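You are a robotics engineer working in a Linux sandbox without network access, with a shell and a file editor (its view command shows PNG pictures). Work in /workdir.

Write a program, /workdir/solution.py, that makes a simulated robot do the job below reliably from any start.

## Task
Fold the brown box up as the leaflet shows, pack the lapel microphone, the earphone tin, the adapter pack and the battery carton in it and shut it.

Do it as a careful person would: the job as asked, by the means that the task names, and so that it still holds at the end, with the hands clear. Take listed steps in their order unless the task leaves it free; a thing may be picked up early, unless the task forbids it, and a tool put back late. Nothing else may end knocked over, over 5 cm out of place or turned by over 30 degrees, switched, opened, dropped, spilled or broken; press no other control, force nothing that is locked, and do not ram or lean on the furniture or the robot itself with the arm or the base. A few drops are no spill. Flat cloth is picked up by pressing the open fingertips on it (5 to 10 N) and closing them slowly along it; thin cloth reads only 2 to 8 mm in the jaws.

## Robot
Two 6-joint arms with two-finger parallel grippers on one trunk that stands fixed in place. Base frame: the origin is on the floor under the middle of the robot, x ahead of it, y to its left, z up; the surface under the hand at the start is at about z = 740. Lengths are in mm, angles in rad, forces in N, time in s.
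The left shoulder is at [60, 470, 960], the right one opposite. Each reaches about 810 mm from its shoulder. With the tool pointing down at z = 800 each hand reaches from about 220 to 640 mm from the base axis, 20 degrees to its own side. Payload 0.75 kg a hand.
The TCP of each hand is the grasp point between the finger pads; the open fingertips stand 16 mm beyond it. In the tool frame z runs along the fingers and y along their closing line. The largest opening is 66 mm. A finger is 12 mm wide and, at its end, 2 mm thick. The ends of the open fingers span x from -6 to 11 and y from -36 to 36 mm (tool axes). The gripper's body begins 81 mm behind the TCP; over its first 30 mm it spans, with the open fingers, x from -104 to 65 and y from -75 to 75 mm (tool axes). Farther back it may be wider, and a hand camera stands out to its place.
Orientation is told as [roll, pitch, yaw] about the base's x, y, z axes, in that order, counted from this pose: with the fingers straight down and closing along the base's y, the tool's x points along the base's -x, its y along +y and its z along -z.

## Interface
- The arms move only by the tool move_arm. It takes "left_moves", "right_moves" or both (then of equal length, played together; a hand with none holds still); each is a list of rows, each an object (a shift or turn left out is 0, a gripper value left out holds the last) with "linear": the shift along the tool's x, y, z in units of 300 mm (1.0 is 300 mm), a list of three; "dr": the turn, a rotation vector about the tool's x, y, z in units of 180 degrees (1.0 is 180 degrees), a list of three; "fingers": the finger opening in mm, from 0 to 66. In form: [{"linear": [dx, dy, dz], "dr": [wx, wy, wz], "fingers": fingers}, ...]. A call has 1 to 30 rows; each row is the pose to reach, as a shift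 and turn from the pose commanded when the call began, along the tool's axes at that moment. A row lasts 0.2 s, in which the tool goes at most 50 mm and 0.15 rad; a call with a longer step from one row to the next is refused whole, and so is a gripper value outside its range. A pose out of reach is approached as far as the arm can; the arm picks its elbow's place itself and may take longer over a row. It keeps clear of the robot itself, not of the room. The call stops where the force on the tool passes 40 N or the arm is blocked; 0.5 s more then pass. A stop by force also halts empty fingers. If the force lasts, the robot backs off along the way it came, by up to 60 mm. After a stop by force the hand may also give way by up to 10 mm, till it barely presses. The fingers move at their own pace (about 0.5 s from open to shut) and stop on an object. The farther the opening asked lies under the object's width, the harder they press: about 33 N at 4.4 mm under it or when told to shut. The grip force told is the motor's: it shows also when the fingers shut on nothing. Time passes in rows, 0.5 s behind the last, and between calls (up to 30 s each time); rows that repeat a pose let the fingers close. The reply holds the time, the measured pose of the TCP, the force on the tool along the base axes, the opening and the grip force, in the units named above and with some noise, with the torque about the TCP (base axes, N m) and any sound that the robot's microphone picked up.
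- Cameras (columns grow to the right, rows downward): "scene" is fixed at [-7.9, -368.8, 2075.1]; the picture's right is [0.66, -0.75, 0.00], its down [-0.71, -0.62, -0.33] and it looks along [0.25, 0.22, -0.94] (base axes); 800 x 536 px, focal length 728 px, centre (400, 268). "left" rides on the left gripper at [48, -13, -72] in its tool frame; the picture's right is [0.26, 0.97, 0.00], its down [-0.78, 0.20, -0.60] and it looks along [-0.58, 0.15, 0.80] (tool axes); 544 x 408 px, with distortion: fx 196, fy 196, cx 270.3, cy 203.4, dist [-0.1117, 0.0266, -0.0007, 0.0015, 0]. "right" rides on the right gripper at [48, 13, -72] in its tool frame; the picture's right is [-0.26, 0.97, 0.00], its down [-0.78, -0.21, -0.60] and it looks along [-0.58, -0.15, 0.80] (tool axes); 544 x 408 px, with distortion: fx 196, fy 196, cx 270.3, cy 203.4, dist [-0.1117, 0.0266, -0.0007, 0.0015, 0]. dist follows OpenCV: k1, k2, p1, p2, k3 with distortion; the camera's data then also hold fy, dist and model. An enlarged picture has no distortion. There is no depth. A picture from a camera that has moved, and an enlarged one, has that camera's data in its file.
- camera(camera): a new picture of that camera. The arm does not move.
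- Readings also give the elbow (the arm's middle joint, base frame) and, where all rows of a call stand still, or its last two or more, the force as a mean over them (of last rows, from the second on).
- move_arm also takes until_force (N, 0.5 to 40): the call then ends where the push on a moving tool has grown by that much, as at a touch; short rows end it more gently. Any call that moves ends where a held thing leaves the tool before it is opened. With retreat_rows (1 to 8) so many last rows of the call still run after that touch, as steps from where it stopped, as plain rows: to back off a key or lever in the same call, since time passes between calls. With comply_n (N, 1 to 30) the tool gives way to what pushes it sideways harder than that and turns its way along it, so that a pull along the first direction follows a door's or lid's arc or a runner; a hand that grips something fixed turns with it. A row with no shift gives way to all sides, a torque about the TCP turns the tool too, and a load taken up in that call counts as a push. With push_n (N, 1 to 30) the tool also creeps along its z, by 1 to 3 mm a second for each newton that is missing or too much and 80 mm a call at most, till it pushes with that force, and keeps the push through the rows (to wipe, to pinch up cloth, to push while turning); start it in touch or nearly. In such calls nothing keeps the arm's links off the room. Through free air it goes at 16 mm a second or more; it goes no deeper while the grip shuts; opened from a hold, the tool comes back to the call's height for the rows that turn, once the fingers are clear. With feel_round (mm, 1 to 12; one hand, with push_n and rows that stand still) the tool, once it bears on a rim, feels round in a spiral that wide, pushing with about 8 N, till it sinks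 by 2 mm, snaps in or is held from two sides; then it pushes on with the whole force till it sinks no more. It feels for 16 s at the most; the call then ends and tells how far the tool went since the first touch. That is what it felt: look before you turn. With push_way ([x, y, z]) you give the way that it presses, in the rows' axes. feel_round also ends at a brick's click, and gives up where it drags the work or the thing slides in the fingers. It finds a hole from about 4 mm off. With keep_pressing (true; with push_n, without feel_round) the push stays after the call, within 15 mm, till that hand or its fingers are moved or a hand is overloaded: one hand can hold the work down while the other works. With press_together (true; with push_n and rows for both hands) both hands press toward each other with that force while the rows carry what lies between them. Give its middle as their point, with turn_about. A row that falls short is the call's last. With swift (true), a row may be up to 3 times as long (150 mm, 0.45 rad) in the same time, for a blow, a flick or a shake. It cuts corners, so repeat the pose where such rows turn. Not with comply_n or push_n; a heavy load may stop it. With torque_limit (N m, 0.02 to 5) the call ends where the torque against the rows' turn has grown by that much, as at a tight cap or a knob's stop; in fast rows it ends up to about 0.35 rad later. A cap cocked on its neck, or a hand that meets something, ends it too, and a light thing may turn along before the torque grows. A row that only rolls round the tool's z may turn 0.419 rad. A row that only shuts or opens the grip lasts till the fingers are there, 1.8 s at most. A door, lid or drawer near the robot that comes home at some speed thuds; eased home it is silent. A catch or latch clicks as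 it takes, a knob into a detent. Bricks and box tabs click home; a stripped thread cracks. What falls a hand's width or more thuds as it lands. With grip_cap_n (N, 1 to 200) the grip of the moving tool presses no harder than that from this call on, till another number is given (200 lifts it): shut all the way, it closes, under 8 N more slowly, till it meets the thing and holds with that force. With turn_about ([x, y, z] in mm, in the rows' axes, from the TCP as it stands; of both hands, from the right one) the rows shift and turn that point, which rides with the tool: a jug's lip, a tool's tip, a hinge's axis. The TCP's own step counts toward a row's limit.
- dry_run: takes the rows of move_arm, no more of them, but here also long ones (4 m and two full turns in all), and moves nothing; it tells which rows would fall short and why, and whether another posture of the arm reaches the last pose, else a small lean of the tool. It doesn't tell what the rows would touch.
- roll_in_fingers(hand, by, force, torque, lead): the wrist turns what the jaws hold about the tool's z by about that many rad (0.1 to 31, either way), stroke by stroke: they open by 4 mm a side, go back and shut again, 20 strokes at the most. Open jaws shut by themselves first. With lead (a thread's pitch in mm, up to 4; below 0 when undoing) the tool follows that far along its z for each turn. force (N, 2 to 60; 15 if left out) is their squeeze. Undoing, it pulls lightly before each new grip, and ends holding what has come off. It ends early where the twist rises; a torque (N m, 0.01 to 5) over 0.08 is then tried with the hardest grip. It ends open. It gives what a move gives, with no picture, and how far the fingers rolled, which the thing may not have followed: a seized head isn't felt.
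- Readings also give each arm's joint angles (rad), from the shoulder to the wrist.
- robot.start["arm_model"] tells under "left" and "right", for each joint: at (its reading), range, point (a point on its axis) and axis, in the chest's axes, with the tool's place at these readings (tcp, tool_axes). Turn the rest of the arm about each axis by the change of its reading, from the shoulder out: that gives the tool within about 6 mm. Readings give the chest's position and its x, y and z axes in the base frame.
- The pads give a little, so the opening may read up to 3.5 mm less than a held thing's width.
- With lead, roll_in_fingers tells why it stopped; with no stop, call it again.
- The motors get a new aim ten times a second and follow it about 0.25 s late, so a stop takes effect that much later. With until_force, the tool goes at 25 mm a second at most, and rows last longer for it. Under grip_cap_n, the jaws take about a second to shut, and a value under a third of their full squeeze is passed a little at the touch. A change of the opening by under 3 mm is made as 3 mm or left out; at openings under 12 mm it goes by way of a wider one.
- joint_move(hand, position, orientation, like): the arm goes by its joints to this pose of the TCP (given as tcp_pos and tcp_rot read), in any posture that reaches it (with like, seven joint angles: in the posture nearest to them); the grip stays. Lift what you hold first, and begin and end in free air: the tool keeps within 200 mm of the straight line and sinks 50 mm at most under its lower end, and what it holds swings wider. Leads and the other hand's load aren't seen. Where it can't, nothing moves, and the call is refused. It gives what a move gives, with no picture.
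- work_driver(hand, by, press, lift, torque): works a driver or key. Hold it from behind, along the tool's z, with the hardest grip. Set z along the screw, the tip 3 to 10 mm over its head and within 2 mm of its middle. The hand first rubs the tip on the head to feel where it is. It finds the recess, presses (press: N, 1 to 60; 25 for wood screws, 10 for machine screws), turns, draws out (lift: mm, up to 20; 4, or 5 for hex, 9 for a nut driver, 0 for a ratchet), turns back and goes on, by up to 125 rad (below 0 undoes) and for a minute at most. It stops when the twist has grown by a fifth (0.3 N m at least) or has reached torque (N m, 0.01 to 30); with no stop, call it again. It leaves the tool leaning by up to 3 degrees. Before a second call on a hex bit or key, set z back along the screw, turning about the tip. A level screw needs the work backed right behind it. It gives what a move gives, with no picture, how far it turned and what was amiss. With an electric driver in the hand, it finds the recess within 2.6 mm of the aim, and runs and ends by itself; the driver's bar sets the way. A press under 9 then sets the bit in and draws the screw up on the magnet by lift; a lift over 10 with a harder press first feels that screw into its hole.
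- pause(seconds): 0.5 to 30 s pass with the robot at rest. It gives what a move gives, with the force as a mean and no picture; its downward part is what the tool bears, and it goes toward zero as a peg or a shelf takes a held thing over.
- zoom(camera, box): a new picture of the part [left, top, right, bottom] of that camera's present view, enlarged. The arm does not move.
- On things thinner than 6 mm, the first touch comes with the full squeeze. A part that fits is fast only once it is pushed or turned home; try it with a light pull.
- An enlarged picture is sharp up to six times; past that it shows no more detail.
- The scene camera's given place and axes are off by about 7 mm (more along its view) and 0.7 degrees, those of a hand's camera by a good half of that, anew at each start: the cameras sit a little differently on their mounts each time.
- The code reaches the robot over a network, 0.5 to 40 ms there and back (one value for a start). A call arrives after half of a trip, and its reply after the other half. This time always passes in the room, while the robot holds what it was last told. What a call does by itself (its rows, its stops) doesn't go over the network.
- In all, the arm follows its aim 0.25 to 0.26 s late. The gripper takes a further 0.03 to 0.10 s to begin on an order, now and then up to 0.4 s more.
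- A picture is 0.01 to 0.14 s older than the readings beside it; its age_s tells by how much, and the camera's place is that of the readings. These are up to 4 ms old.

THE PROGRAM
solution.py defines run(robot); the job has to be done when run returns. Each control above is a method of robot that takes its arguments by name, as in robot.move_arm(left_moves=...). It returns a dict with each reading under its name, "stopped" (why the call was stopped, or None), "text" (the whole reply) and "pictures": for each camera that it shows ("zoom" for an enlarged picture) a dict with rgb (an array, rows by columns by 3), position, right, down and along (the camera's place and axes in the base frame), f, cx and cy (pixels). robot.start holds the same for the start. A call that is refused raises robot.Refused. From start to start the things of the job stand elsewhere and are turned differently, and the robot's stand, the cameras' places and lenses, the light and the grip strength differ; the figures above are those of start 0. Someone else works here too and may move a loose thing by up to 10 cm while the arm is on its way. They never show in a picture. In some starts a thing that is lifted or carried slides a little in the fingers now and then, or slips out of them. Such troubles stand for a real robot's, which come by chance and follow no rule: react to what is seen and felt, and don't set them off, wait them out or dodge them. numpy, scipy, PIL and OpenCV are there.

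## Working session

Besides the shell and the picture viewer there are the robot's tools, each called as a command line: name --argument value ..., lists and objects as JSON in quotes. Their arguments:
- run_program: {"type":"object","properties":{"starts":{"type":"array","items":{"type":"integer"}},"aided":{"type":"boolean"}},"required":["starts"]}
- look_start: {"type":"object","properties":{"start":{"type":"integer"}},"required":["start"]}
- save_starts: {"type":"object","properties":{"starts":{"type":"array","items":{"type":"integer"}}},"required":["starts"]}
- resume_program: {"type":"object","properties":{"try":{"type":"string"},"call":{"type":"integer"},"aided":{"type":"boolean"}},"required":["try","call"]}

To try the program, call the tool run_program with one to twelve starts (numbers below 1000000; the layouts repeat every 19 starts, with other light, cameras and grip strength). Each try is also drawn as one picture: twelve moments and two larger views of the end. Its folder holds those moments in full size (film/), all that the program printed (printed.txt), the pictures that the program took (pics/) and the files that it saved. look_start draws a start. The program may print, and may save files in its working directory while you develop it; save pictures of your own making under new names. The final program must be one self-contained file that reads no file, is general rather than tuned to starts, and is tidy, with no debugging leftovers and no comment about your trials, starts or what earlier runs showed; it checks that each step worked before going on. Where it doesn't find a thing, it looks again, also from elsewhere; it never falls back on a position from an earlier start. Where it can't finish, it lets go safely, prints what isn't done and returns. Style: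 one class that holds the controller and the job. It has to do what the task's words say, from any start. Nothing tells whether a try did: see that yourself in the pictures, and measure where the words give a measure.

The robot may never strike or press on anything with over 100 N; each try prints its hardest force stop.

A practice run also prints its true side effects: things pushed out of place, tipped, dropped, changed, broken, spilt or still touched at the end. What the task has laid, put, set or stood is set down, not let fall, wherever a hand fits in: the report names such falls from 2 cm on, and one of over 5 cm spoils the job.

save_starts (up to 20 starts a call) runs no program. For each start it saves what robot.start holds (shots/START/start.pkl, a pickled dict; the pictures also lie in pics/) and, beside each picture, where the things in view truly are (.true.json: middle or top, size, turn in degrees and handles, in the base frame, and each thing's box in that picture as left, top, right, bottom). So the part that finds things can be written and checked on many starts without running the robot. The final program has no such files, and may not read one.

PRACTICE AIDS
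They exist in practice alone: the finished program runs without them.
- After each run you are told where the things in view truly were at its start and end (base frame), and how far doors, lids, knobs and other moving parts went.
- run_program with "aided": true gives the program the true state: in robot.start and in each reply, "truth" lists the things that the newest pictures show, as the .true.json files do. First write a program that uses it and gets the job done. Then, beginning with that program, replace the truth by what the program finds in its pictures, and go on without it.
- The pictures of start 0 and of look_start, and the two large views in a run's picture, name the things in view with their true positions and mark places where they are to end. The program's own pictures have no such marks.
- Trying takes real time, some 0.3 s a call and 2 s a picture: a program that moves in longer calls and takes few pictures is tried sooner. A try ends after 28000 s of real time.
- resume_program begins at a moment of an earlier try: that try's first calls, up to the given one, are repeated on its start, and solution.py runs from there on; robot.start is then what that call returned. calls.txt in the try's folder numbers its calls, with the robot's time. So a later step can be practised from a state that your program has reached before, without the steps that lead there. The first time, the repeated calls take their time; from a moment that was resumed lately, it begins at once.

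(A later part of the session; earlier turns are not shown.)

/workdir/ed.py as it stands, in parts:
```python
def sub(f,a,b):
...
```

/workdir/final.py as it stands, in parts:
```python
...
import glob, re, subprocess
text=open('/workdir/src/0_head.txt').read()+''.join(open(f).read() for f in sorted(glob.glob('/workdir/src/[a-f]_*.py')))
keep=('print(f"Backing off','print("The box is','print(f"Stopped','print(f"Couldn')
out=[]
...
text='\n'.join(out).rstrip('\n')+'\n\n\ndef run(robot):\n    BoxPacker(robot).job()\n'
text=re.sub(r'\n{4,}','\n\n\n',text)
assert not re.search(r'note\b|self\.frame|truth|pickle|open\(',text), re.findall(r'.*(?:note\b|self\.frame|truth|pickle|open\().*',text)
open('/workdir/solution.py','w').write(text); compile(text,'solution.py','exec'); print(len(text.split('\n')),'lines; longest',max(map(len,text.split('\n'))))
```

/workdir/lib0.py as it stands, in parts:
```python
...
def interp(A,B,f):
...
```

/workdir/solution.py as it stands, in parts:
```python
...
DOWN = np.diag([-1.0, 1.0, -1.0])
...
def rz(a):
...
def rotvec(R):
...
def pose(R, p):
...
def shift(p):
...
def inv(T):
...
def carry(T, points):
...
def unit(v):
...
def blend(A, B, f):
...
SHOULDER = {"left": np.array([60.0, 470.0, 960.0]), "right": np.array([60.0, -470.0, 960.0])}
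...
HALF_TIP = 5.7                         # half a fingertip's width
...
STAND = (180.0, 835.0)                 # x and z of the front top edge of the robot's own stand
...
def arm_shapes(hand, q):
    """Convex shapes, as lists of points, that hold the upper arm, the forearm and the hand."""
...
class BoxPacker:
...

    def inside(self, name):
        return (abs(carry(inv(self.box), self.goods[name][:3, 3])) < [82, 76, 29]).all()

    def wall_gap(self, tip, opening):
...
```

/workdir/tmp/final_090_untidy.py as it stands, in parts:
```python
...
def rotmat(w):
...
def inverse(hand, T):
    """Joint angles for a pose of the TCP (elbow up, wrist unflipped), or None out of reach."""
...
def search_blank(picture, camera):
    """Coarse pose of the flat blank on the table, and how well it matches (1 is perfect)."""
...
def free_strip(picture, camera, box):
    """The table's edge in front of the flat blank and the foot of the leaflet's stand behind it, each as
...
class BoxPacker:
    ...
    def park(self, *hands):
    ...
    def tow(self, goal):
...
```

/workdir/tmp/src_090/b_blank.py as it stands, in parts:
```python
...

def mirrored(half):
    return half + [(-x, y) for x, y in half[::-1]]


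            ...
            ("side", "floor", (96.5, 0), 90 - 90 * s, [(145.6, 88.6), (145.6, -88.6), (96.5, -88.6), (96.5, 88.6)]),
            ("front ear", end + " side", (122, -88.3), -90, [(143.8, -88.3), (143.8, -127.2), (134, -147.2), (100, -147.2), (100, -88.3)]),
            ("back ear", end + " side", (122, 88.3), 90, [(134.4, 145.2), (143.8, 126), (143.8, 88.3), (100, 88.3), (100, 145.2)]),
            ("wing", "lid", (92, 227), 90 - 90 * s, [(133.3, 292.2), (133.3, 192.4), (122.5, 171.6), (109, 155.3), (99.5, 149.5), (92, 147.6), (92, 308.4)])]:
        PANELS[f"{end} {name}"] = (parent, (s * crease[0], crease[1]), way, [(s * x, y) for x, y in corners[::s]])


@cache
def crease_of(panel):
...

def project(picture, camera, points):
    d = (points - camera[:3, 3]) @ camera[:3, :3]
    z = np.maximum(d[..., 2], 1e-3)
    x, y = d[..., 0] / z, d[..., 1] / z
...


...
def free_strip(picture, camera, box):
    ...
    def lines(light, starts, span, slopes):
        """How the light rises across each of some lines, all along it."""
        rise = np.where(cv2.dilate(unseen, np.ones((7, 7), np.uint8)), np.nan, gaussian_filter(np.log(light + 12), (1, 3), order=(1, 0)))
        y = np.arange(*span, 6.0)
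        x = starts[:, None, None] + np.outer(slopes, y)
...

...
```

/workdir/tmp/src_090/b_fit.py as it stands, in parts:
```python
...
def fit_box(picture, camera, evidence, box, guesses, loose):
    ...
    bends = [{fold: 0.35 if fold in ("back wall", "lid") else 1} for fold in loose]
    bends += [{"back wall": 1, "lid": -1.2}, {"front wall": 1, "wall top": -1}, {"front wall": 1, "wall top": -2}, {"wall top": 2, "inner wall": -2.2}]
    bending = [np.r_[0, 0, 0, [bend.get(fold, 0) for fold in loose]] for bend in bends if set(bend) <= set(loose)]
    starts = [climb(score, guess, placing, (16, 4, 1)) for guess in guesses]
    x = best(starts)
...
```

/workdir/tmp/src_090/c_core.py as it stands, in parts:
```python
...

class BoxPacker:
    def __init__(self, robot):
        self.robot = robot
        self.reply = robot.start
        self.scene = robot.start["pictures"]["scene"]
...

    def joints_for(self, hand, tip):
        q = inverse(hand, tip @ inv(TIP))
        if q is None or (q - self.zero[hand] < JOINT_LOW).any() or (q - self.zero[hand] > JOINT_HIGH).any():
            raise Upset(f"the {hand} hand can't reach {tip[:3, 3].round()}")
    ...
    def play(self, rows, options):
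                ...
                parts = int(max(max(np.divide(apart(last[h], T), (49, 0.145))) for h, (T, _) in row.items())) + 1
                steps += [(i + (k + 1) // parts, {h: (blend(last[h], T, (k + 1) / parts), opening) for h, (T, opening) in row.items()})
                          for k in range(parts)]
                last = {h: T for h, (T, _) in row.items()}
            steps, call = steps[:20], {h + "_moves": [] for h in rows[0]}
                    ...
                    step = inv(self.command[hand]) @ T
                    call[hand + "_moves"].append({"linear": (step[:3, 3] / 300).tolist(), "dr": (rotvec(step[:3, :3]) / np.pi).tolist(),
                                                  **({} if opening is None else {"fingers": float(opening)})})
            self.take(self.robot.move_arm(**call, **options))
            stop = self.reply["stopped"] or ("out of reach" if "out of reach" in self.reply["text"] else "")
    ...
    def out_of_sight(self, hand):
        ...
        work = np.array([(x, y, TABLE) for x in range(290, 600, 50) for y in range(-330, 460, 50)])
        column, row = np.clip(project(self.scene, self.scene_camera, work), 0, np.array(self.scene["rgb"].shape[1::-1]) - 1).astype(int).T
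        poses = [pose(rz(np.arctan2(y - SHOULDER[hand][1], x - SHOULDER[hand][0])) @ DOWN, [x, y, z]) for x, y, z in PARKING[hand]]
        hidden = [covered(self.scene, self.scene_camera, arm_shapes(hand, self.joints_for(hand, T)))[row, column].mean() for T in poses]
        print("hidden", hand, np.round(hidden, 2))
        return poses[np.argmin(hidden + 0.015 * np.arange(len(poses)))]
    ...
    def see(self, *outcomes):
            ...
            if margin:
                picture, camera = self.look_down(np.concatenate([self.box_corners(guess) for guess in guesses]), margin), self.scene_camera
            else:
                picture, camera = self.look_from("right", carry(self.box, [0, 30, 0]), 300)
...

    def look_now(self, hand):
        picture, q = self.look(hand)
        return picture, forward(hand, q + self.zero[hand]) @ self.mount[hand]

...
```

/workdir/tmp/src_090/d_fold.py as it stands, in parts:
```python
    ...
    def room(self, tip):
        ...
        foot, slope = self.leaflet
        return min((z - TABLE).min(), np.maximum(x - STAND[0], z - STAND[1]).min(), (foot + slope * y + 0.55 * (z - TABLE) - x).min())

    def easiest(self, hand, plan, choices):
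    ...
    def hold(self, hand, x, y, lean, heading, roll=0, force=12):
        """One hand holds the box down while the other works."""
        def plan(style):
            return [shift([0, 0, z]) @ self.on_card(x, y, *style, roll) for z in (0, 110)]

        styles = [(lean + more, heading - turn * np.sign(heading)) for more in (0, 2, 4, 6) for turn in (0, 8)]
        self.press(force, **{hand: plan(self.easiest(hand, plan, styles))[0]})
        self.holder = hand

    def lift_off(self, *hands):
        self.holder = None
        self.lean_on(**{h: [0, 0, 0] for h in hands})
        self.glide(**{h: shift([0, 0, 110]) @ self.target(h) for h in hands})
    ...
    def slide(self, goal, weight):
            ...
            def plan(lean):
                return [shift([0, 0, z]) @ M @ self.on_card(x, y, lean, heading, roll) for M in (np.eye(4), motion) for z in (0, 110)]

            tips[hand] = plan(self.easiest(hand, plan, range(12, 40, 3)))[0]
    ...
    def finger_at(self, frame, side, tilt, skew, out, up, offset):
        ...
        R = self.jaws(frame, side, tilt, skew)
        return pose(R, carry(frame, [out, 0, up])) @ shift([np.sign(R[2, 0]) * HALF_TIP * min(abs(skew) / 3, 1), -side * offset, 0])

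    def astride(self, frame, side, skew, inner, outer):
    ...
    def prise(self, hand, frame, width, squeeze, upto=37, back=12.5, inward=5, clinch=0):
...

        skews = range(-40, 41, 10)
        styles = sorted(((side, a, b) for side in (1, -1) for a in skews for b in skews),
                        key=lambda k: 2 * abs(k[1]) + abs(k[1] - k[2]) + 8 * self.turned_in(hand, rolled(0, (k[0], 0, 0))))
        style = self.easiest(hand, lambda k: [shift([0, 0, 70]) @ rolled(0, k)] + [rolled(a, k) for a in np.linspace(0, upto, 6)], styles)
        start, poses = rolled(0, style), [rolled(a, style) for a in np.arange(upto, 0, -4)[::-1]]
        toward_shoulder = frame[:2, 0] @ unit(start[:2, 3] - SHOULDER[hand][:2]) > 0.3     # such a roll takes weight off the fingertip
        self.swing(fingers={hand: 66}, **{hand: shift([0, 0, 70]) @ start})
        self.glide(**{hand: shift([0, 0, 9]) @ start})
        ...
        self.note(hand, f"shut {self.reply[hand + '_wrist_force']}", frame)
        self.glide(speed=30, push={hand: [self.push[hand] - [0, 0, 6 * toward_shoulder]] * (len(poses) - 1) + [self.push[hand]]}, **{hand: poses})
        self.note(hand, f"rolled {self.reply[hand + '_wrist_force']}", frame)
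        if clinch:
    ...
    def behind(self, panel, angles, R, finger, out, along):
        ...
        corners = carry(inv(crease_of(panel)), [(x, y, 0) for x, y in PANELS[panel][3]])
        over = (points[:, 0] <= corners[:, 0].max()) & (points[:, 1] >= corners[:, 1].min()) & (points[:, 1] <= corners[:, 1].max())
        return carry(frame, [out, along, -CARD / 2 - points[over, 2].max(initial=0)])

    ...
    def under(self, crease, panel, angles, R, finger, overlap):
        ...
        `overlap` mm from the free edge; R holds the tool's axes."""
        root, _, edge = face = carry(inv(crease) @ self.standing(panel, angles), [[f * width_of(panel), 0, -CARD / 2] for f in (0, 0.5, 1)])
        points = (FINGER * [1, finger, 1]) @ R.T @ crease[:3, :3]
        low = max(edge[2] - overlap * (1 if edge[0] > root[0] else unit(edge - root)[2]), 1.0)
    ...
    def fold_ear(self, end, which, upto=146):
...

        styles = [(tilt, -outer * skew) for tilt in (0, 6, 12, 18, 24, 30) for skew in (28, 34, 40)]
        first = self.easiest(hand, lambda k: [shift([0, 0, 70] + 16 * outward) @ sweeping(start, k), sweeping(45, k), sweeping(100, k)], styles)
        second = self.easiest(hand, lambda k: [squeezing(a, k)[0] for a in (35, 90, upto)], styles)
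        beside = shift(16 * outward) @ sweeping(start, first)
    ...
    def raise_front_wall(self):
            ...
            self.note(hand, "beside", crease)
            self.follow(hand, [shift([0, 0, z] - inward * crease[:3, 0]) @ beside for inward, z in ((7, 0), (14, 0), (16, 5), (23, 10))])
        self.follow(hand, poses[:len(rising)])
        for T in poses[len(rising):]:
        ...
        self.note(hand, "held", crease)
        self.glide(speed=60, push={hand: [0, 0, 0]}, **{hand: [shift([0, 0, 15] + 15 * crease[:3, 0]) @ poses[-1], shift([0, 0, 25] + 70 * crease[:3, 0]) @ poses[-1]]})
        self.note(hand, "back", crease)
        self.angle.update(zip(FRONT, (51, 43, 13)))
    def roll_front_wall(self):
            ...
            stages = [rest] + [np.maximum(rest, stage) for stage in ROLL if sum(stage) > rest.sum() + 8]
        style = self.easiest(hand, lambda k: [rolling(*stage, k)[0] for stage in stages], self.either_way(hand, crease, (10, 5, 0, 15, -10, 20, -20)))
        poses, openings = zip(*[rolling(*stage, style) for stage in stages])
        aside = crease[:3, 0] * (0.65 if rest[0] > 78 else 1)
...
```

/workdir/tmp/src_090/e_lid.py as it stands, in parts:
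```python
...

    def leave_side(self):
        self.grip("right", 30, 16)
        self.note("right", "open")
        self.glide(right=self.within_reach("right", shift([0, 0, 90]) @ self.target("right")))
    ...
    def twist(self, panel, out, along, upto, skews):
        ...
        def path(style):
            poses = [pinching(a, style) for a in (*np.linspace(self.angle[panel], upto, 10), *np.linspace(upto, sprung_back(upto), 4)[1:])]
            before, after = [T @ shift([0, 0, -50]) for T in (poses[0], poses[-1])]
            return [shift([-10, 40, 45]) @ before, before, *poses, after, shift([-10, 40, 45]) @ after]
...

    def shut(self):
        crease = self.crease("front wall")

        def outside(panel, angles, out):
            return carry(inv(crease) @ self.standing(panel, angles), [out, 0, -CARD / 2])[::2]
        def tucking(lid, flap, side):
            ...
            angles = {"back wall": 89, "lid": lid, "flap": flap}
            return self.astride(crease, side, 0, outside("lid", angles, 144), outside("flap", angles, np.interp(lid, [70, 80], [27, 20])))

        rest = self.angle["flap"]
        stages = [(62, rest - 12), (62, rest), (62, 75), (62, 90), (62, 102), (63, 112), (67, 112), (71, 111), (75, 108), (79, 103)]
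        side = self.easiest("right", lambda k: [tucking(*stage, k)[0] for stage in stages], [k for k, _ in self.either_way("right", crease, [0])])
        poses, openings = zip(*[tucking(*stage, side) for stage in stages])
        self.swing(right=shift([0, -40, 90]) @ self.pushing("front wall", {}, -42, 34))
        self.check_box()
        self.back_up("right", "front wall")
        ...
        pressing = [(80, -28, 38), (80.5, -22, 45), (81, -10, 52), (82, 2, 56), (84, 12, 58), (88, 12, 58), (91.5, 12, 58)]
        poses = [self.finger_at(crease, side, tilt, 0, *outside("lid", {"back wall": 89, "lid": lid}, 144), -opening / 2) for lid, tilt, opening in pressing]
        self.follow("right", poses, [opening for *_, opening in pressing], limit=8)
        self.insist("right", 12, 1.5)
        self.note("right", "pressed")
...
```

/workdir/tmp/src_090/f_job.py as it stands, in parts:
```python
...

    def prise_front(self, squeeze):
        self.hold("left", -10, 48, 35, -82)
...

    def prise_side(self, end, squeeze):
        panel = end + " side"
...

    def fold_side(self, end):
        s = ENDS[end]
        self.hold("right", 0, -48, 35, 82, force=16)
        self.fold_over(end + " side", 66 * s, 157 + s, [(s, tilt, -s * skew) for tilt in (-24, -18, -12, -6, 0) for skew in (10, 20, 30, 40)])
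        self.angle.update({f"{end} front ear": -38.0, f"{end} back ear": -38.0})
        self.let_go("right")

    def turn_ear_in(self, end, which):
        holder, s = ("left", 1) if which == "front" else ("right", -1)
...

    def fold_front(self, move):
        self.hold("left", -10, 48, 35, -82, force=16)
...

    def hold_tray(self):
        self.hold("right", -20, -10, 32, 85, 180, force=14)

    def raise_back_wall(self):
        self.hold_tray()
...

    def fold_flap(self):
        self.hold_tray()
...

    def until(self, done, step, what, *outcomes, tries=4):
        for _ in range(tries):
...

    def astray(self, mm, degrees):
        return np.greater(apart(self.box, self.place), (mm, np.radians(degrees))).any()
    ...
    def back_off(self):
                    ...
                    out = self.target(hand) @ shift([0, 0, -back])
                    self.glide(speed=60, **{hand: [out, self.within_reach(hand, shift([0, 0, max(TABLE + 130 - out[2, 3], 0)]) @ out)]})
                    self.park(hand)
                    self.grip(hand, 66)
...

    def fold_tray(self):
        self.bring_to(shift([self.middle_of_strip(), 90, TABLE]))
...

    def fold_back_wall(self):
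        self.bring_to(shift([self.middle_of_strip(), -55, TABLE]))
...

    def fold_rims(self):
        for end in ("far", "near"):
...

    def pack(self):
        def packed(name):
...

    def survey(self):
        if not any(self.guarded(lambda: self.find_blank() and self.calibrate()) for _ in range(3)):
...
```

```bash
cd /workdir && cat > src/0_head.txt <<'E'
"""Folds a flat mailer blank into a box in the leaflet's order, packs four things in it and shuts it.

All three cameras first look at the flat blank, which gives its place, the cameras' true places and
the errors of the joints' readings. One hand then holds the card down while the other bends each
panel so far that it springs back to where it belongs: the sides, their ears, the front wall till
its tabs click, the back wall, the lid's wings and its flap. The goods are found by their colours
and set down on the floor of the box; last, the lid goes over and its flap is tucked in.

After each step the arms move out of the scene camera's view and a model of the box is fitted to the
picture. The step is repeated unless it has worked.

Lengths are in mm and forces in N; fold angles and hand styles are in degrees, other angles in rad.
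"""
E
cat > tmp/tidy.py <<'E'
import sys; sys.path.insert(0,'/workdir')
from ed import sub
B,F,G,C,D,EG,L,J='b_blank.py','b_fit.py','b_goods.py','c_core.py','d_fold.py','e_goods.py','e_lid.py','f_job.py'
sub(B,'''            ("front ear", end + " side", (122, -88.3), -90, [(143.8, -88.3), (143.8, -127.2), (134, -147.2), (100, -147.2), (100, -88.3)]),
            ("back ear", end + " side", (122, 88.3), 90, [(134.4, 145.2), (143.8, 126), (143.8, 88.3), (100, 88.3), (100, 145.2)]),
            ("wing", "lid", (92, 227), 90 - 90 * s, [(133.3, 292.2), (133.3, 192.4), (122.5, 171.6), (109, 155.3), (99.5, 149.5), (92, 147.6), (92, 308.4)])]:
''','''            ("front ear", end + " side", (122, -88.3), -90,
             [(143.8, -88.3), (143.8, -127.2), (134, -147.2), (100, -147.2), (100, -88.3)]),
            ("back ear", end + " side", (122, 88.3), 90,
             [(134.4, 145.2), (143.8, 126), (143.8, 88.3), (100, 88.3), (100, 145.2)]),
            ("wing", "lid", (92, 227), 90 - 90 * s,
             [(133.3, 292.2), (133.3, 192.4), (122.5, 171.6), (109, 155.3), (99.5, 149.5), (92, 147.6), (92, 308.4)])]:
''')
sub(B,'''        rise = np.where(cv2.dilate(unseen, np.ones((7, 7), np.uint8)), np.nan, gaussian_filter(np.log(light + 12), (1, 3), order=(1, 0)))
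''','''        rise = gaussian_filter(np.log(light + 12), (1, 3), order=(1, 0))
        rise[cv2.dilate(unseen, np.ones((7, 7), np.uint8)) > 0] = np.nan
''')
sub(B,'''def mirrored(half):
''','''def mirrored(half):
    """A whole outline from its far half."""
''')
sub(B,'''def project(picture, camera, points):
''','''def project(picture, camera, points):
    """The pixels at which points in the room appear."""
''')
sub(F,'''    bends += [{"back wall": 1, "lid": -1.2}, {"front wall": 1, "wall top": -1}, {"front wall": 1, "wall top": -2}, {"wall top": 2, "inner wall": -2.2}]
''','''    bends += [{"back wall": 1, "lid": -1.2}, {"front wall": 1, "wall top": -1}, {"front wall": 1, "wall top": -2},
              {"wall top": 2, "inner wall": -2.2}]
''')
sub(C,'''                steps += [(i + (k + 1) // parts, {h: (blend(last[h], T, (k + 1) / parts), opening) for h, (T, opening) in row.items()})
                          for k in range(parts)]
''','''                steps += [(i + k // parts, {h: (blend(last[h], T, k / parts), opening) for h, (T, opening) in row.items()})
                          for k in range(1, parts + 1)]
''')
sub(C,'''                    call[hand + "_moves"].append({"linear": (step[:3, 3] / 300).tolist(), "dr": (rotvec(step[:3, :3]) / np.pi).tolist(),
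                                                  **({} if opening is None else {"fingers": float(opening)})})
''','''                    move = {"linear": (step[:3, 3] / 300).tolist(), "dr": (rotvec(step[:3, :3]) / np.pi).tolist()}
                    call[hand + "_moves"].append(move if opening is None else {**move, "fingers": float(opening)})
''')
sub(C,'''        column, row = np.clip(project(self.scene, self.scene_camera, work), 0, np.array(self.scene["rgb"].shape[1::-1]) - 1).astype(int).T
        poses = [pose(rz(np.arctan2(y - SHOULDER[hand][1], x - SHOULDER[hand][0])) @ DOWN, [x, y, z]) for x, y, z in PARKING[hand]]
        hidden = [covered(self.scene, self.scene_camera, arm_shapes(hand, self.joints_for(hand, T)))[row, column].mean() for T in poses]
''','''        size, (x0, y0, _) = np.array(self.scene["rgb"].shape[1::-1]), SHOULDER[hand]
        column, row = np.clip(project(self.scene, self.scene_camera, work), 0, size - 1).astype(int).T
        poses = [pose(rz(np.arctan2(y - y0, x - x0)) @ DOWN, [x, y, z]) for x, y, z in PARKING[hand]]
        arms = [arm_shapes(hand, self.joints_for(hand, T)) for T in poses]
        hidden = [covered(self.scene, self.scene_camera, arm)[row, column].mean() for arm in arms]
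''')
sub(C,'''                picture, camera = self.look_down(np.concatenate([self.box_corners(guess) for guess in guesses]), margin), self.scene_camera
''','''                corners = np.concatenate([self.box_corners(guess) for guess in guesses])
                picture, camera = self.look_down(corners, margin), self.scene_camera
''')
sub(C,'''class BoxPacker:
''','''class BoxPacker:
    """Moves the arms, keeps track of the box and the goods, and does the job."""

''')
sub(C,'''    def joints_for(self, hand, tip):
''','''    def joints_for(self, hand, tip):
        """The joints' readings at which the fingertips truly are at a pose."""
''')
sub(C,'''    def look_now(self, hand):
''','''    def look_now(self, hand):
        """A hand camera's picture from where it is, and the camera's true pose."""
''')
sub(D,'''        return min((z - TABLE).min(), np.maximum(x - STAND[0], z - STAND[1]).min(), (foot + slope * y + 0.55 * (z - TABLE) - x).min())
''','''        return np.min([z - TABLE, np.maximum(x - STAND[0], z - STAND[1]), foot + slope * y + 0.55 * (z - TABLE) - x])
''')
sub(D,'''                return [shift([0, 0, z]) @ M @ self.on_card(x, y, lean, heading, roll) for M in (np.eye(4), motion) for z in (0, 110)]
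''','''                T = self.on_card(x, y, lean, heading, roll)
                return [shift([0, 0, z]) @ M @ T for M in (np.eye(4), motion) for z in (0, 110)]
''')
sub(D,'''        return pose(R, carry(frame, [out, 0, up])) @ shift([np.sign(R[2, 0]) * HALF_TIP * min(abs(skew) / 3, 1), -side * offset, 0])
''','''        corner = np.sign(R[2, 0]) * HALF_TIP * min(abs(skew) / 3, 1)
        return pose(R, carry(frame, [out, 0, up])) @ shift([corner, -side * offset, 0])
''')
sub(D,'''        skews = range(-40, 41, 10)
''','''        def plan(style):
            return [shift([0, 0, 70]) @ rolled(0, style)] + [rolled(a, style) for a in np.linspace(0, upto, 6)]

        skews = range(-40, 41, 10)
''')
sub(D,'''        style = self.easiest(hand, lambda k: [shift([0, 0, 70]) @ rolled(0, k)] + [rolled(a, k) for a in np.linspace(0, upto, 6)], styles)
''','''        style = self.easiest(hand, plan, styles)
''')
sub(D,'''        toward_shoulder = frame[:2, 0] @ unit(start[:2, 3] - SHOULDER[hand][:2]) > 0.3     # such a roll takes weight off the fingertip
''','''        # A roll toward the shoulder takes weight off the fingertip.
        toward_shoulder = frame[:2, 0] @ unit(start[:2, 3] - SHOULDER[hand][:2]) > 0.3
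''')
sub(D,'''        self.glide(speed=30, push={hand: [self.push[hand] - [0, 0, 6 * toward_shoulder]] * (len(poses) - 1) + [self.push[hand]]}, **{hand: poses})
''','''        forces = [self.push[hand] - [0, 0, 6 * toward_shoulder]] * (len(poses) - 1) + [self.push[hand]]
        self.glide(speed=30, push={hand: forces}, **{hand: poses})
''')
sub(D,'''        over = (points[:, 0] <= corners[:, 0].max()) & (points[:, 1] >= corners[:, 1].min()) & (points[:, 1] <= corners[:, 1].max())
''','''        low, high = corners.min(0), corners.max(0)
        over = (points[:, 0] <= high[0]) & (points[:, 1] >= low[1]) & (points[:, 1] <= high[1])
''')
sub(D,'''        root, _, edge = face = carry(inv(crease) @ self.standing(panel, angles), [[f * width_of(panel), 0, -CARD / 2] for f in (0, 0.5, 1)])
''','''        across = [[f * width_of(panel), 0, -CARD / 2] for f in (0, 0.5, 1)]
        root, _, edge = face = carry(inv(crease) @ self.standing(panel, angles), across)
''')
sub(D,'''        styles = [(tilt, -outer * skew) for tilt in (0, 6, 12, 18, 24, 30) for skew in (28, 34, 40)]
        first = self.easiest(hand, lambda k: [shift([0, 0, 70] + 16 * outward) @ sweeping(start, k), sweeping(45, k), sweeping(100, k)], styles)
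''','''        def sweep(style):
            return [shift([0, 0, 70] + 16 * outward) @ sweeping(start, style), sweeping(45, style), sweeping(100, style)]

        styles = [(tilt, -outer * skew) for tilt in (0, 6, 12, 18, 24, 30) for skew in (28, 34, 40)]
        first = self.easiest(hand, sweep, styles)
''')
sub(D,'''            self.follow(hand, [shift([0, 0, z] - inward * crease[:3, 0]) @ beside for inward, z in ((7, 0), (14, 0), (16, 5), (23, 10))])
''','''            scoop = ((7, 0), (14, 0), (16, 5), (23, 10))
            self.follow(hand, [shift([0, 0, z] - inward * crease[:3, 0]) @ beside for inward, z in scoop])
''')
sub(D,'''        self.glide(speed=60, push={hand: [0, 0, 0]}, **{hand: [shift([0, 0, 15] + 15 * crease[:3, 0]) @ poses[-1], shift([0, 0, 25] + 70 * crease[:3, 0]) @ poses[-1]]})
''','''        away = [shift([0, 0, z] + out * crease[:3, 0]) @ poses[-1] for out, z in ((15, 15), (70, 25))]
        self.glide(speed=60, push={hand: [0, 0, 0]}, **{hand: away})
''')
sub(D,'''        style = self.easiest(hand, lambda k: [rolling(*stage, k)[0] for stage in stages], self.either_way(hand, crease, (10, 5, 0, 15, -10, 20, -20)))
''','''        styles = self.either_way(hand, crease, (10, 5, 0, 15, -10, 20, -20))
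        style = self.easiest(hand, lambda k: [rolling(*stage, k)[0] for stage in stages], styles)
''')
sub(L,'''            poses = [pinching(a, style) for a in (*np.linspace(self.angle[panel], upto, 10), *np.linspace(upto, sprung_back(upto), 4)[1:])]
''','''            angles = np.r_[np.linspace(self.angle[panel], upto, 10), np.linspace(upto, sprung_back(upto), 4)[1:]]
            poses = [pinching(a, style) for a in angles]
''')
sub(L,'''            return self.astride(crease, side, 0, outside("lid", angles, 144), outside("flap", angles, np.interp(lid, [70, 80], [27, 20])))
''','''            on_flap = outside("flap", angles, np.interp(lid, [70, 80], [27, 20]))
            return self.astride(crease, side, 0, outside("lid", angles, 144), on_flap)
''')
sub(L,'''        stages = [(62, rest - 12), (62, rest), (62, 75), (62, 90), (62, 102), (63, 112), (67, 112), (71, 111), (75, 108), (79, 103)]
        side = self.easiest("right", lambda k: [tucking(*stage, k)[0] for stage in stages], [k for k, _ in self.either_way("right", crease, [0])])
''','''        stages = [(62, rest - 12), (62, rest), (62, 75), (62, 90), (62, 102),
                  (63, 112), (67, 112), (71, 111), (75, 108), (79, 103)]
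        sides = [side for side, _ in self.either_way("right", crease, [0])]
        side = self.easiest("right", lambda k: [tucking(*stage, k)[0] for stage in stages], sides)
''')
sub(L,'''        poses = [self.finger_at(crease, side, tilt, 0, *outside("lid", {"back wall": 89, "lid": lid}, 144), -opening / 2) for lid, tilt, opening in pressing]
''','''        poses = [self.finger_at(crease, side, tilt, 0, *outside("lid", {"back wall": 89, "lid": lid}, 144), -opening / 2)
                 for lid, tilt, opening in pressing]
''')
sub(L,'''    def shut(self):
''','''    def shut(self):
        """The left hand brings the lid over while the right backs the front wall. Then the left backs
        the box, and the right bends the flap in behind the front wall and presses the lid home."""
''')
sub(L,'''    def leave_side(self):
''','''    def leave_side(self):
        """The right hand lets go of the tray's side."""
''')
sub(EG,'''    def inside(self, name):
''','''    def inside(self, name):
        """Whether a thing was last seen between the walls and low enough for the lid to shut."""
''')
sub(J,'''        self.fold_over(end + " side", 66 * s, 157 + s, [(s, tilt, -s * skew) for tilt in (-24, -18, -12, -6, 0) for skew in (10, 20, 30, 40)])
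''','''        styles = [(s, tilt, -s * skew) for tilt in (-24, -18, -12, -6, 0) for skew in (10, 20, 30, 40)]
        self.fold_over(end + " side", 66 * s, 157 + s, styles)
''')
sub(J,'''                    self.glide(speed=60, **{hand: [out, self.within_reach(hand, shift([0, 0, max(TABLE + 130 - out[2, 3], 0)]) @ out)]})
''','''                    up = self.within_reach(hand, shift([0, 0, max(TABLE + 130 - out[2, 3], 0)]) @ out)
                    self.glide(speed=60, **{hand: [out, up]})
''')
for name,doc in [
 ('prise_front(self, squeeze)',"Lifts the inner wall's edge off the table. Tells whether it stayed in the jaws."),
 ('prise_side(self, end, squeeze)',"Lifts a side's edge off the table. Tells whether it stayed in the jaws."),
 ('fold_side(self, end)',"Stands a side up; its ears stay behind, pointing outward."),
 ('turn_ear_in(self, end, which)',"Folds an ear in, with the other hand on the floor."),
 ('fold_front(self, move)',"Does a move on the front wall, with the left hand on the floor."),
 ('hold_tray(self)',"The right hand holds the tray down from inside."),
 ('raise_back_wall(self)',"Holds the back wall upright for a while, so that the lid stays well off the table."),
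 ('fold_flap(self)',"Creases the lid's flap so far that a fingertip can bend it on while the lid is shut."),
 ('until(self, done, step, what, *outcomes, tries=4)',"Repeats a step till what is seen says that it is done."),
 ('astray(self, mm, degrees)',"Whether the box is so far from its place."),
 ('fold_tray(self)',"The sides, their four ears, and the front wall rolled over the front ears till its tabs click."),
 ('fold_back_wall(self)',"The back wall comes up, with the lid on it."),
 ('fold_rims(self)',"The lid's two wings, then its flap."),
 ('pack(self)',"Packs each thing, then looks at all again, as one may have been shifted since."),
 ('survey(self)',"Finds the blank, and learns from it where the cameras and the hands truly are."),
]:
    sub(J,f'    def {name}:\n',f'    def {name}:\n        """{doc}"""\n')
sub(D,'''    def lift_off(self, *hands):
''','''    def lift_off(self, *hands):
        """Hands stop pressing and go straight up."""
''')
E
python3 tmp/tidy.py && python3 - <<'E'
import re
s=open('/workdir/final.py').read()
s=s.replace("""text=re.sub(r'\\n{4,}','\\n\\n\\n',text)
""","""text=re.sub(r'\\n+(# -{20})',r'\\n\\n\\n\\1',text)
text=re.sub(r'\\n+(    # -{8} )',r'\\n\\n\\1',text)
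text=re.sub(r'\\n{4,}','\\n\\n\\n',text)
""")
open('/workdir/final.py','w').write(s)
E
python3 final.py && awk 'length($0)>130{print FNR": "length($0)": "$0}' solution.py; grep -n -B3 -A2 '# --------' solution.py | head -170; ls | head -80
```

```text
1952 lines; longest 129
23-from scipy.spatial.transform import Rotation
24-
25-
26:# ---------------------------------------------------------------- rigid motions
27-
28-DOWN = np.diag([-1.0, 1.0, -1.0])
--
99-    return np.arctan2(T[1, 0], T[0, 0])
100-
101-
102:# ---------------------------------------------------------------- the arms
103-
104-HANDS = ("left", "right")
--
193-    return rotmat(np.radians(lean) * np.array([np.sin(h), -np.cos(h), 0])) @ rz(np.radians(roll)) @ DOWN
194-
195-
196:# ---------------------------------------------------------------- the blank
197-# Box frame: origin on the table under the middle of the floor panel, x across the blank and away
198-# from the robot, y along it toward the lid, z up.
--
277-    return np.array(points), np.array(normals)
278-
279-
280:# ---------------------------------------------------------------- pictures
281-
282-
--
427-    return edge, nearest(np.percentile(abs(rises), 35, axis=2), starts, slopes)
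428-
429-
430:# ---------------------------------------------------------------- the half-folded box in a picture
431-
432-FOLDS = [panel for panel in PANELS if panel != "floor"]
--
603-    return ((within < -0.5).sum() + (without > 0.5).sum()) / len(without) + max((without == 0).mean() - 0.5, 0)
604-
605-
606:# ---------------------------------------------------------------- the goods in a picture
607-# A thing's frame: origin in its middle, x across it, y along it, z up.
608-
--
693-    return min(found, key=lambda f: f[0] + np.linalg.norm(f[1][:2, 3] - near[:2]) / 400, default=None)
694-
695-
696:# ---------------------------------------------------------------- the controller and the job
697-
698-JOINT_STIFFNESS = np.array([90.0, 250.0, 230.0, 45.0, 140.0, 15.0]) * 1000      # N mm a rad
--
744-        self.locked = ()
745-        self.place = None
746-
747:    # -------- readings
748-
749-    def take(self, reply):
--
774-            raise Upset(f"the {hand} hand can't reach {tip[:3, 3].round()}")
775-        return q - self.zero[hand]
776-
777:    # -------- moving
778-
779-    def send(self, joints, fingers=None, push=None, **options):
--
890-        self.send({hand: [self.wanted[hand]] * 3}, {hand: opening}, grip_cap_n=force)
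891-        return self.reply[hand + "_gripper_width"]
892-
893:    # -------- looking
894-
895-    def out_of_sight(self, hand):
--
1057-            tip = pose(more @ tip[:3, :3], tip[:3, 3])
1058-        return tip
1059-
1060:    # -------- holding the blank
1061-
1062-    def crease(self, panel, along=0.0):
--
1140-        self.box = goal
1141-        self.let_go(*HANDS)
1142-
1143:    # -------- folding
1144-
1145-    def jaws(self, frame, side, tilt, skew):
--
1419-        self.angle.update({p: LOCKED[p] for p in FRONT})
1420-        self.glide(fingers={hand: 44}, **{hand: shift([0, 0, 90]) @ low[1]})
1421-
1422:    # -------- the goods
1423-
1424-    def find(self, name):
--
1561-        self.glide(right=above(place, 75))
1562-        self.park()
1563-
1564:    # -------- the tray as a whole
1565-
1566-    def take_side(self, boxes):
--
1605-        self.angle["back wall"] = 16.0
1606-        self.leave_side()
1607-
1608:    # -------- the lid
1609-
1610-    def twist(self, panel, out, along, upto, skews):
--
1710-        self.angle.update({"back wall": 88.0, "lid": 92.0, "flap": 87.0})
1711-        self.let_go(*HANDS)
1712-
1713:    # -------- the steps
1714-
1715-    def prise_front(self, squeeze):
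--
1780-        self.twist("flap", 20, 0, 100, (10, 5, 15, 20, 70))
1781-        self.let_go("right")
1782-
1783:    # -------- doing a step till it has worked
1784-
1785-    def guarded(self, step):
--
1864-        if caught:
1865-            raise GiveUp(f"the {caught[0]} hand is caught")
1866-
1867:    # -------- the job
1868-
1869-    def middle_of_strip(self):
__pycache__
an1.py
an10.py
an11.py
an12.py
an13.py
an14.py
an15.py
an16.py
an17.py
an18.py
an2.py
an3.py
an4.py
an5.py
an6.py
an7.py
an8.py
an9.py
cams.py
e1.py
e10.py
e11.py
e12.py
e13.py
e14.py
e15.py
e16.py
e17.py
e18.py
e19.py
e2.py
e20.py
e21.py
e22.py
e23.py
e24.py
e25.py
e3.py
e4.py
e5.py
e6.py
e7.py
e8.py
e9.py
ed.py
edges.py
final.py
last.sh
lib.py
lib0.py
lib_old.py
mk.sh
mock.py
mock2.py
mockall.py
nb.sh
notes.sh
outs.sh
pics
rect.py
replay.py
rs.sh
runs
rv.py
sheet.py
shots
solution.py
src
srch.py
start0
t1.py
t2.py
tmp
vis0.py
vt0.py
vt1.py
vt10.py
vt11.py
vt2.py
```

```bash
cd /workdir && cat mock.py mockall.py; cat mock2.py | head -60
```

```text
"""offline kinematic stand-in: checks reach, wrist margin and clearances of a script"""
from lib import *
import lib
from scipy.spatial import ConvexHull
import itertools
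def boxv(x,y,z): return np.array(list(itertools.product(x,y,z)),float)
def hand_parts(w,hand):
    P={}
    for s in (1,-1):
        v=np.vstack([boxv((-3,8.4),(0,2),(16,)),boxv((-19,24),(5.5,25.5),(-37,)),boxv((-24,29),(7,28),(-53,)),boxv((-17,22),(7,28),(-75,))])
        P['f%+d'%s]=(v+[0,w/2,0])*[1,s,1]
    P['rail']=boxv((-22,22),(-76,76),(-99,-74)); P['body']=boxv((-28,28),(-30,30),(-200,-99))
    P['d405']=np.vstack([boxv((-104,),(-25,25),(-128,-103)),boxv((-62,),(-25,25),(-146,-118)),boxv((-25,),(-12,12),(-125,-88))])
    c=13*MIRROR[hand]; P['cam']=np.vstack([boxv((38,65),(c-12,c+12),(-93,-68)),boxv((20,),(c-4,c+4),(-95,-88))])
    return P
def dense(v,step=7):
    H=ConvexHull(v); out=[v]
    for s in H.simplices:
        a,b,c=v[s]; n=int(max(np.linalg.norm(b-a),np.linalg.norm(c-a),np.linalg.norm(c-b))/step)+1
        out.append([a+(b-a)*i/n+(c-a)*j/n for i in range(n+1) for j in range(n+1-i)])
    p=np.vstack(out); return p[np.unique((p/(step*0.6)).round(),axis=0,return_index=True)[1]]
_c={}
def cached(w,hand):
    k=(round(w),hand)
    if k not in _c: _c[k]={n:(v,np.unique(ConvexHull(v).equations.round(5),axis=0),np.vstack([v,dense(v)])) for n,v in hand_parts(k[0],hand).items()}
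    return _c[k]
def hand_gap(Tl,wl,Tr,wr):
    best=(1e9,); D=inv(Tl)@Tr
    for n,(v,E,_) in cached(wl,'left').items():
        for m,(_,_,p) in cached(wr,'right').items():
            best=min(best,((carry(D,p)@E[:,:3].T+E[:,3]).max(1).min(),n,m))
    return best
def panel_solids(A):
    F=folded({p:A.get(p,0) for p in PANELS}); return {n:carry(F[n],[(x,y,z) for x,y in PANELS[n][3] for z in (0,2.8)]) for n in PANELS}
_d={}
def flat_dense(n):
    if n not in _d: _d[n]=dense(np.array([(x,y,z) for x,y in PANELS[n][3] for z in (0,2.8)],float),5)
    return _d[n]
def panel_gaps(A,T,w,hand,lim=6,skip=()):
    """T: TCP pose in the box frame"""
    out={}
    for n,F in folded({p:A.get(p,0) for p in PANELS}).items():
        p=carry(inv(T)@F,flat_dense(n)); p=p[(abs(p-[0,0,-90])<[125,95,125]).all(1)]
        if not len(p): continue
        for m,(_,E,_) in cached(w,hand).items():
            if m in skip: continue
            d=(p@E[:,:3].T+E[:,3]).max(1).min()
            if d<lim: out[n+'/'+m]=round(float(d),1)
    return out
def render(A,hands,view=(200,35),size=(420,330),scale=0.85,centre=(0,20,60),title=''):
    az,el=np.radians(view); d=-np.array([np.cos(el)*np.cos(az),np.cos(el)*np.sin(az),np.sin(el)]); r=unit(np.cross(d,[0,0,1])); dn=np.cross(d,r)
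    W,H=size; im=np.full((H,W,3),235,np.uint8); zb=np.full((H,W),1e9)
    S=[(v,(200,150,90)) for v in panel_solids(A).values()]
    for h,(T,w) in hands.items(): S+=[(carry(T,v),(90,110,190) if h=='left' else (190,80,80)) for v in hand_parts(w,h).values()]
    for v,col in S:
        Hh=ConvexHull(v); q=(v-centre)@np.c_[r,dn,d]; q[:,:2]=q[:,:2]*scale+[W/2,H/2]
        for s,e in zip(Hh.simplices,Hh.equations):
            if e[:3]@d>-1e-3: continue
            m=np.zeros((H,W),np.uint8); cv2.fillConvexPoly(m,np.round(q[s,:2]*16).astype(np.int32),1,shift=4); ii,jj=np.nonzero(m)
            co=np.linalg.lstsq(np.c_[q[s,:2],np.ones(3)],q[s,2],rcond=None)[0]; z=np.clip(co[0]*jj+co[1]*ii+co[2],q[s,2].min(),q[s,2].max()); k=z<zb[ii,jj]
            zb[ii[k],jj[k]]=z[k]; im[ii[k],jj[k]]=np.array(col)*(0.55+0.45*abs(e[:3]@unit([0.3,0.5,0.8])))
    cv2.putText(im,title,(4,14),0,0.45,(0,0,0)); return im
class Mock:
    Refused=Exception
    def __init__(s,b):
        s.b=b; s.cmd={h:b.command[h].copy() for h in HANDS}; s.w={h:b.reply[h+'_gripper_width'] for h in HANDS}; s.start=b.reply; s.trace=[]; s.k=0
    def move_arm(s,left_moves=None,right_moves=None,**kw):
        M={h:m for h,m in (('left',left_moves),('right',right_moves)) if m}; c0=dict(s.cmd); s.k+=1
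        for i in range(len(next(iter(M.values())))):
            for h,m in M.items():
                s.cmd[h]=c0[h]@pose(rotmat(np.array(m[i]['dr'])*np.pi),np.array(m[i]['linear'])*300); s.w[h]=m[i].get('fingers',s.w[h])
            s.trace.append((s.k,dict(s.cmd),dict(s.w),dict(s.b.angle),s.b.box.copy()))
        r={'stopped':None,'text':'','t':0}
        for h in HANDS:
            q=inverse(h,s.cmd[h]); r[h+'_joint angles']=np.insert(q,2,0); r[h+'_gripper_width']=s.w[h]; r[h+'_wrist_force']=[0,0,0]; r[h+'_tcp_pos']=s.cmd[h][:3,3]; r[h+'_tcp_rot']=Rotation.from_matrix(s.cmd[h][:3,:3]@DOWN).as_euler('xyz')
        return r
    def pause(s,seconds): return s.b.reply
    def report(s,tag='MOCK',lim=20):
        W={}
        def low(k,v,info):
            if k not in W or v<W[k][0]: W[k]=(round(float(v),1),info)
        for k,cmd,w,A,B in s.trace:
            T={}
            for h in HANDS:
                q=inverse(h,cmd[h]); T[h]=forward(h,q+s.b.zero[h]); low(h+' q5',np.degrees(q[4]),k); low(h+' lim',np.degrees(min((q-JOINT_LOW).min(),(JOINT_HIGH-q).min())),k); low(h+' elbow',np.degrees(q[2])-11.3,k)
                for n,(v,_,_) in cached(w[h],h).items():
                    p=carry(T[h],v)
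                    if n[0]!='f': low(h+' table',p[:,2].min()-TABLE,(k,n))
                    low(h+' easel',((getattr(s,'foot',900)-p[:,0]+0.62*(p[:,2]-TABLE))*0.85).min(),(k,n)); low(h+' stand',np.maximum(p[:,0]-180,p[:,2]-835).min(),(k,n))
            for h in HANDS:
                if np.linalg.norm(T[h][:3,3]-B[:3,3])<420:
                    for key,g in panel_gaps(A,inv(B)@T[h],w[h],h,lim=8,skip=('f+1','f-1')).items(): low(h[0]+' '+key,g,k)
            if apart(T['left'],T['right'])[0]<350: g=hand_gap(T['left'],w['left'],T['right'],w['right']); low('hands',g[0],(k,)+g[1:])
        print(tag,{k:v for k,v in W.items() if v[0]<lim})
if __name__=='__main__':
    import sys
    ns={}; src=open(sys.argv[1]).read(); ns.update(vars(lib)); keep={}
    def mbegin(robot,state=None):
        n,d=pickle.load(open('/workdir/runs/'+state,'rb')); b=BoxPacker.__new__(BoxPacker); b.holder=None; b.trim={h:np.zeros(3) for h in HANDS}; b.push={h:np.zeros(3) for h in HANDS}; b.angle={p:0.0 for p in PANELS if p!='floor'}; b.__dict__.update(d)
        for h in HANDS: b.command[h]=forward(h,b.wanted[h])
        lib.lag=lambda *a:0; lib.JOINT_STIFFNESS[:]=1e12; BoxPacker.firmer=lambda *a,**k:np.zeros(3); keep['m']=Mock(b); b.robot=Counting(keep['m'],n); print('RESUME',state.split('/')[0],n); return b
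    lib.MOCKS=(Mock,)
    nop=lambda *a,**k:None; lib.snap=nop
    ns.update(begin=mbegin,sync=nop,snap=nop,hsnap=nop,save=nop,show=nop); exec(src,ns)
    try: ns['run'](None)
    finally: keep['m'].report()
"""whole job in the mock for a place: python3 mockall.py x foot [yA yB yaw]"""
from srch import *
import sys
x,foot=float(sys.argv[1]),float(sys.argv[2]); yA,yB,yaw=[float(v) for v in (sys.argv[3:6] or (90,-45,0))]; only=sys.argv[6:] 
BoxPacker.check_box=lambda b:None; BoxPacker.feel_table=lambda b,h:-3.0
b,m=mk('045_start14/state_553.pkl',pose(rz(np.radians(yaw)),[x,yA,740]),{}); m.foot=foot; b.leaflet=(foot,0); b.zero={h:np.zeros(6) for h in HANDS}; b.park()
gr=BoxPacker.grip
def do(name,f,after={}):
    m.trace=[]
    if only and not any(o in name for o in only): b.angle.update(after); return
    with contextlib.redirect_stdout(io.StringIO()) as o:
        try: f()
        except GiveUp as e: print('easiest GIVEUP',e,'-99'); b.holder=None; b.park()
    m.trace=m.trace[::2]; b.angle.update(after)
    m.report(name+' '+' '.join(l.strip()[8:].replace(' ','') for l in o.getvalue().split('\n') if 'easiest' in l and float(l.split()[-1])<0),8)
pr=BoxPacker.prise; BoxPacker.wait=lambda b,s:b.reply.update({h+'_gripper_width':50 for h in HANDS}) 
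for e in ENDS: do('prise '+e+' side',lambda:b.prise_side(e,14),{e+' side':16})
for e in ENDS: do('fold '+e+' side',lambda:b.fold_side(e),{e+' side':92,e+' front ear':-40,e+' back ear':-40})
for w in ('front','back'):
    for e in ENDS: do(f'{e} {w} ear',lambda:b.turn_ear_in(e,w),{f'{e} {w} ear':86})
do('prise front',lambda:b.prise_front(14),{'wall top':2,'inner wall':7})
do('raise front',lambda:b.fold_front(b.raise_front_wall),dict(zip(FRONT,(52,39,10))))
do('roll front',lambda:b.fold_front(b.roll_front_wall),dict(zip(FRONT,(89.5,80,99))))
B=pose(rz(np.radians(yaw)),[x,yB,740]); do('slide',lambda:b.slide(B)); b.box=B
for p in ('near wing','far wing','flap'): do('prise '+p,lambda:b.prise_rim(p,14),{p:18})
for p in ('far wing','near wing','flap'): do('fold '+p,lambda:b.fold_rim(p),{p:60 if p=='flap' else 92})
do('lift lid',b.raise_lid,{'back wall':19}); do('back wall',b.raise_back_wall,{'back wall':37})
do('shut',b.shut)
"""lid steps in the mock: python3 mock2.py x foot [y yaw back]"""
from srch import *
import sys
x,foot=float(sys.argv[1]),float(sys.argv[2]); y,yaw,back=[float(v) for v in (sys.argv[3:6] or (-55,0,39))]; draw=sys.argv[6:]
BoxPacker.check_box=lambda b:None
A={**LOCKED,'near back ear':87,'far back ear':87}
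b,m=mk('045_start14/state_553.pkl',pose(rz(np.radians(yaw)),[x,y,740]),A); m.foot=foot; b.leaflet=(foot,0); b.zero={h:np.zeros(6) for h in HANDS}; b.park()
BoxPacker.wait=lambda b,s:None
ims=[]
def do(name,f,after={}):
    m.trace=[]
    with contextlib.redirect_stdout(io.StringIO()) as o:
        try: f()
        except (GiveUp,Upset) as e: print('easiest GIVEUP',e,'-99'); b.holder=None; b.park()
    if any(d in name for d in draw):
        for k,cmd,w,A,B in m.trace[len(m.trace)//10::len(m.trace)//10][:8]:
            ims.append(render(A,{h:(inv(B)@cmd[h],w[h]) for h in HANDS},centre=(0,170,130),scale=0.6,title=f'{name} {k}'))
    m.trace=m.trace[::2]; b.angle.update(after)
    m.report(name+' '+' '.join(l.strip()[8:].replace(' ','').replace('np.int64','') for l in o.getvalue().split('\n') if 'easiest' in l),12)
g=b.box.copy(); b.box=shift([0,145,0])@g; do('tow',lambda:b.tow(g)); do('tip',b.tip_tray,{'back wall':16}); do('back wall',b.raise_back_wall,{'back wall':back})
for e in ('far','near'):
    do('twist '+e,lambda:b.fold_wing(e),{e+' wing':70}); do('squeeze '+e,lambda:b.fold_wing(e),{e+' wing':95})
do('flap',b.fold_flap,{'flap':57})
do('shut',b.shut)
if ims: Image.fromarray(np.vstack([np.hstack(ims[i:i+4]) for i in range(0,len(ims),4)])).save('tmp/a.png')
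```

```bash
cd /workdir && cat > tmp/equiv.py <<'E'
import pickle, sys, glob, importlib.util, numpy as np
from scipy.spatial.transform import Rotation
def load(p):
    sp=importlib.util.spec_from_file_location('m'+str(abs(hash(p))),p); m=importlib.util.module_from_spec(sp); sp.loader.exec_module(m); return m
def drive(m,startfile):
    start=pickle.load(open(startfile,'rb')); log=[]
    class R:
        Refused=ValueError
        def __init__(s): s.start=start; s.last=start; s.w={h:66 for h in m.HANDS}
        def move_arm(s,left_moves=None,right_moves=None,**kw):
            r={'stopped':None,'text':'','t':0,'heard':''}
            for h,mv in (('left',left_moves),('right',right_moves)):
                if mv:
                    log.extend(x for row in mv for x in (*row['linear'],*row['dr'],row.get('fingers',-1)))
                    s.cmd[h]=s.cmd[h]@m.pose(m.rotmat(np.array(mv[-1]['dr'])*np.pi),np.array(mv[-1]['linear'])*300); s.w[h]=max(mv[-1].get('fingers',s.w[h]),2)
                q=m.inverse(h,s.cmd[h]); r[h+'_joint angles']=np.insert(q,2,0); r[h+'_gripper_width']=s.w[h]; r[h+'_tcp_pos']=s.cmd[h][:3,3]; r[h+'_tcp_rot']=Rotation.from_matrix(s.cmd[h][:3,:3]@m.DOWN).as_euler('xyz')
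            s.last=r; return r
        def pause(s,seconds): log.append(seconds); return s.last
    r=R(); b=m.BoxPacker(r); r.cmd=dict(b.command); b.check_box=lambda:None
    log.extend(np.ravel([b.parked[h] for h in m.HANDS]))
    b.box,_=m.search_blank(b.scene,b.scene_camera); log.extend(np.ravel(m.free_strip(b.scene,b.scene_camera,b.box)))
    b.leaflet=(620,0.05); b.box=m.pose(m.rz(0.05),[440,40,740]); b.park()
    b.slide(m.shift([430,90,740]),9)
    for e in m.ENDS: b.prise_side(e,14); b.angle[e+' side']=14
    for e in m.ENDS: b.fold_side(e)
    for w in ('front','back'):
        for e in m.ENDS: b.turn_ear_in(e,w)
    b.prise_front(14); b.fold_front(b.raise_front_wall); b.fold_front(b.roll_front_wall)
    b.tow(m.shift([430,-55,740])); b.tip_tray(); b.raise_back_wall()
    for e in ('far','near'): b.fold_wing(e); b.fold_wing(e)
    b.fold_flap(); b.shut(); b.back_off()
    return np.array(log,float)
A,B=load(sys.argv[1]),load(sys.argv[2])
for f in ['shots/245/start.pkl','shots/200/start.pkl']:
    a,b=drive(A,f),drive(B,f); print(f,len(a),len(b),abs(a-b).max() if len(a)==len(b) else 'DIFFERENT')
E
timeout 550 python3 tmp/equiv.py tmp/final_090_untidy.py solution.py; grep -n "print(" solution.py
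```

```text
shots/245/start.pkl 49708 49708 0.0
shots/200/start.pkl 34966 34966 0.0
1790:            print(f"Backing off: {why}")
1941:            print("The box is folded, packed and shut.")
1943:            print(f"Stopped: {why}. Not done: {'; '.join(what for _, what in stages)}.")
1947:                print(f"Couldn't get clear: {trouble}.")
```

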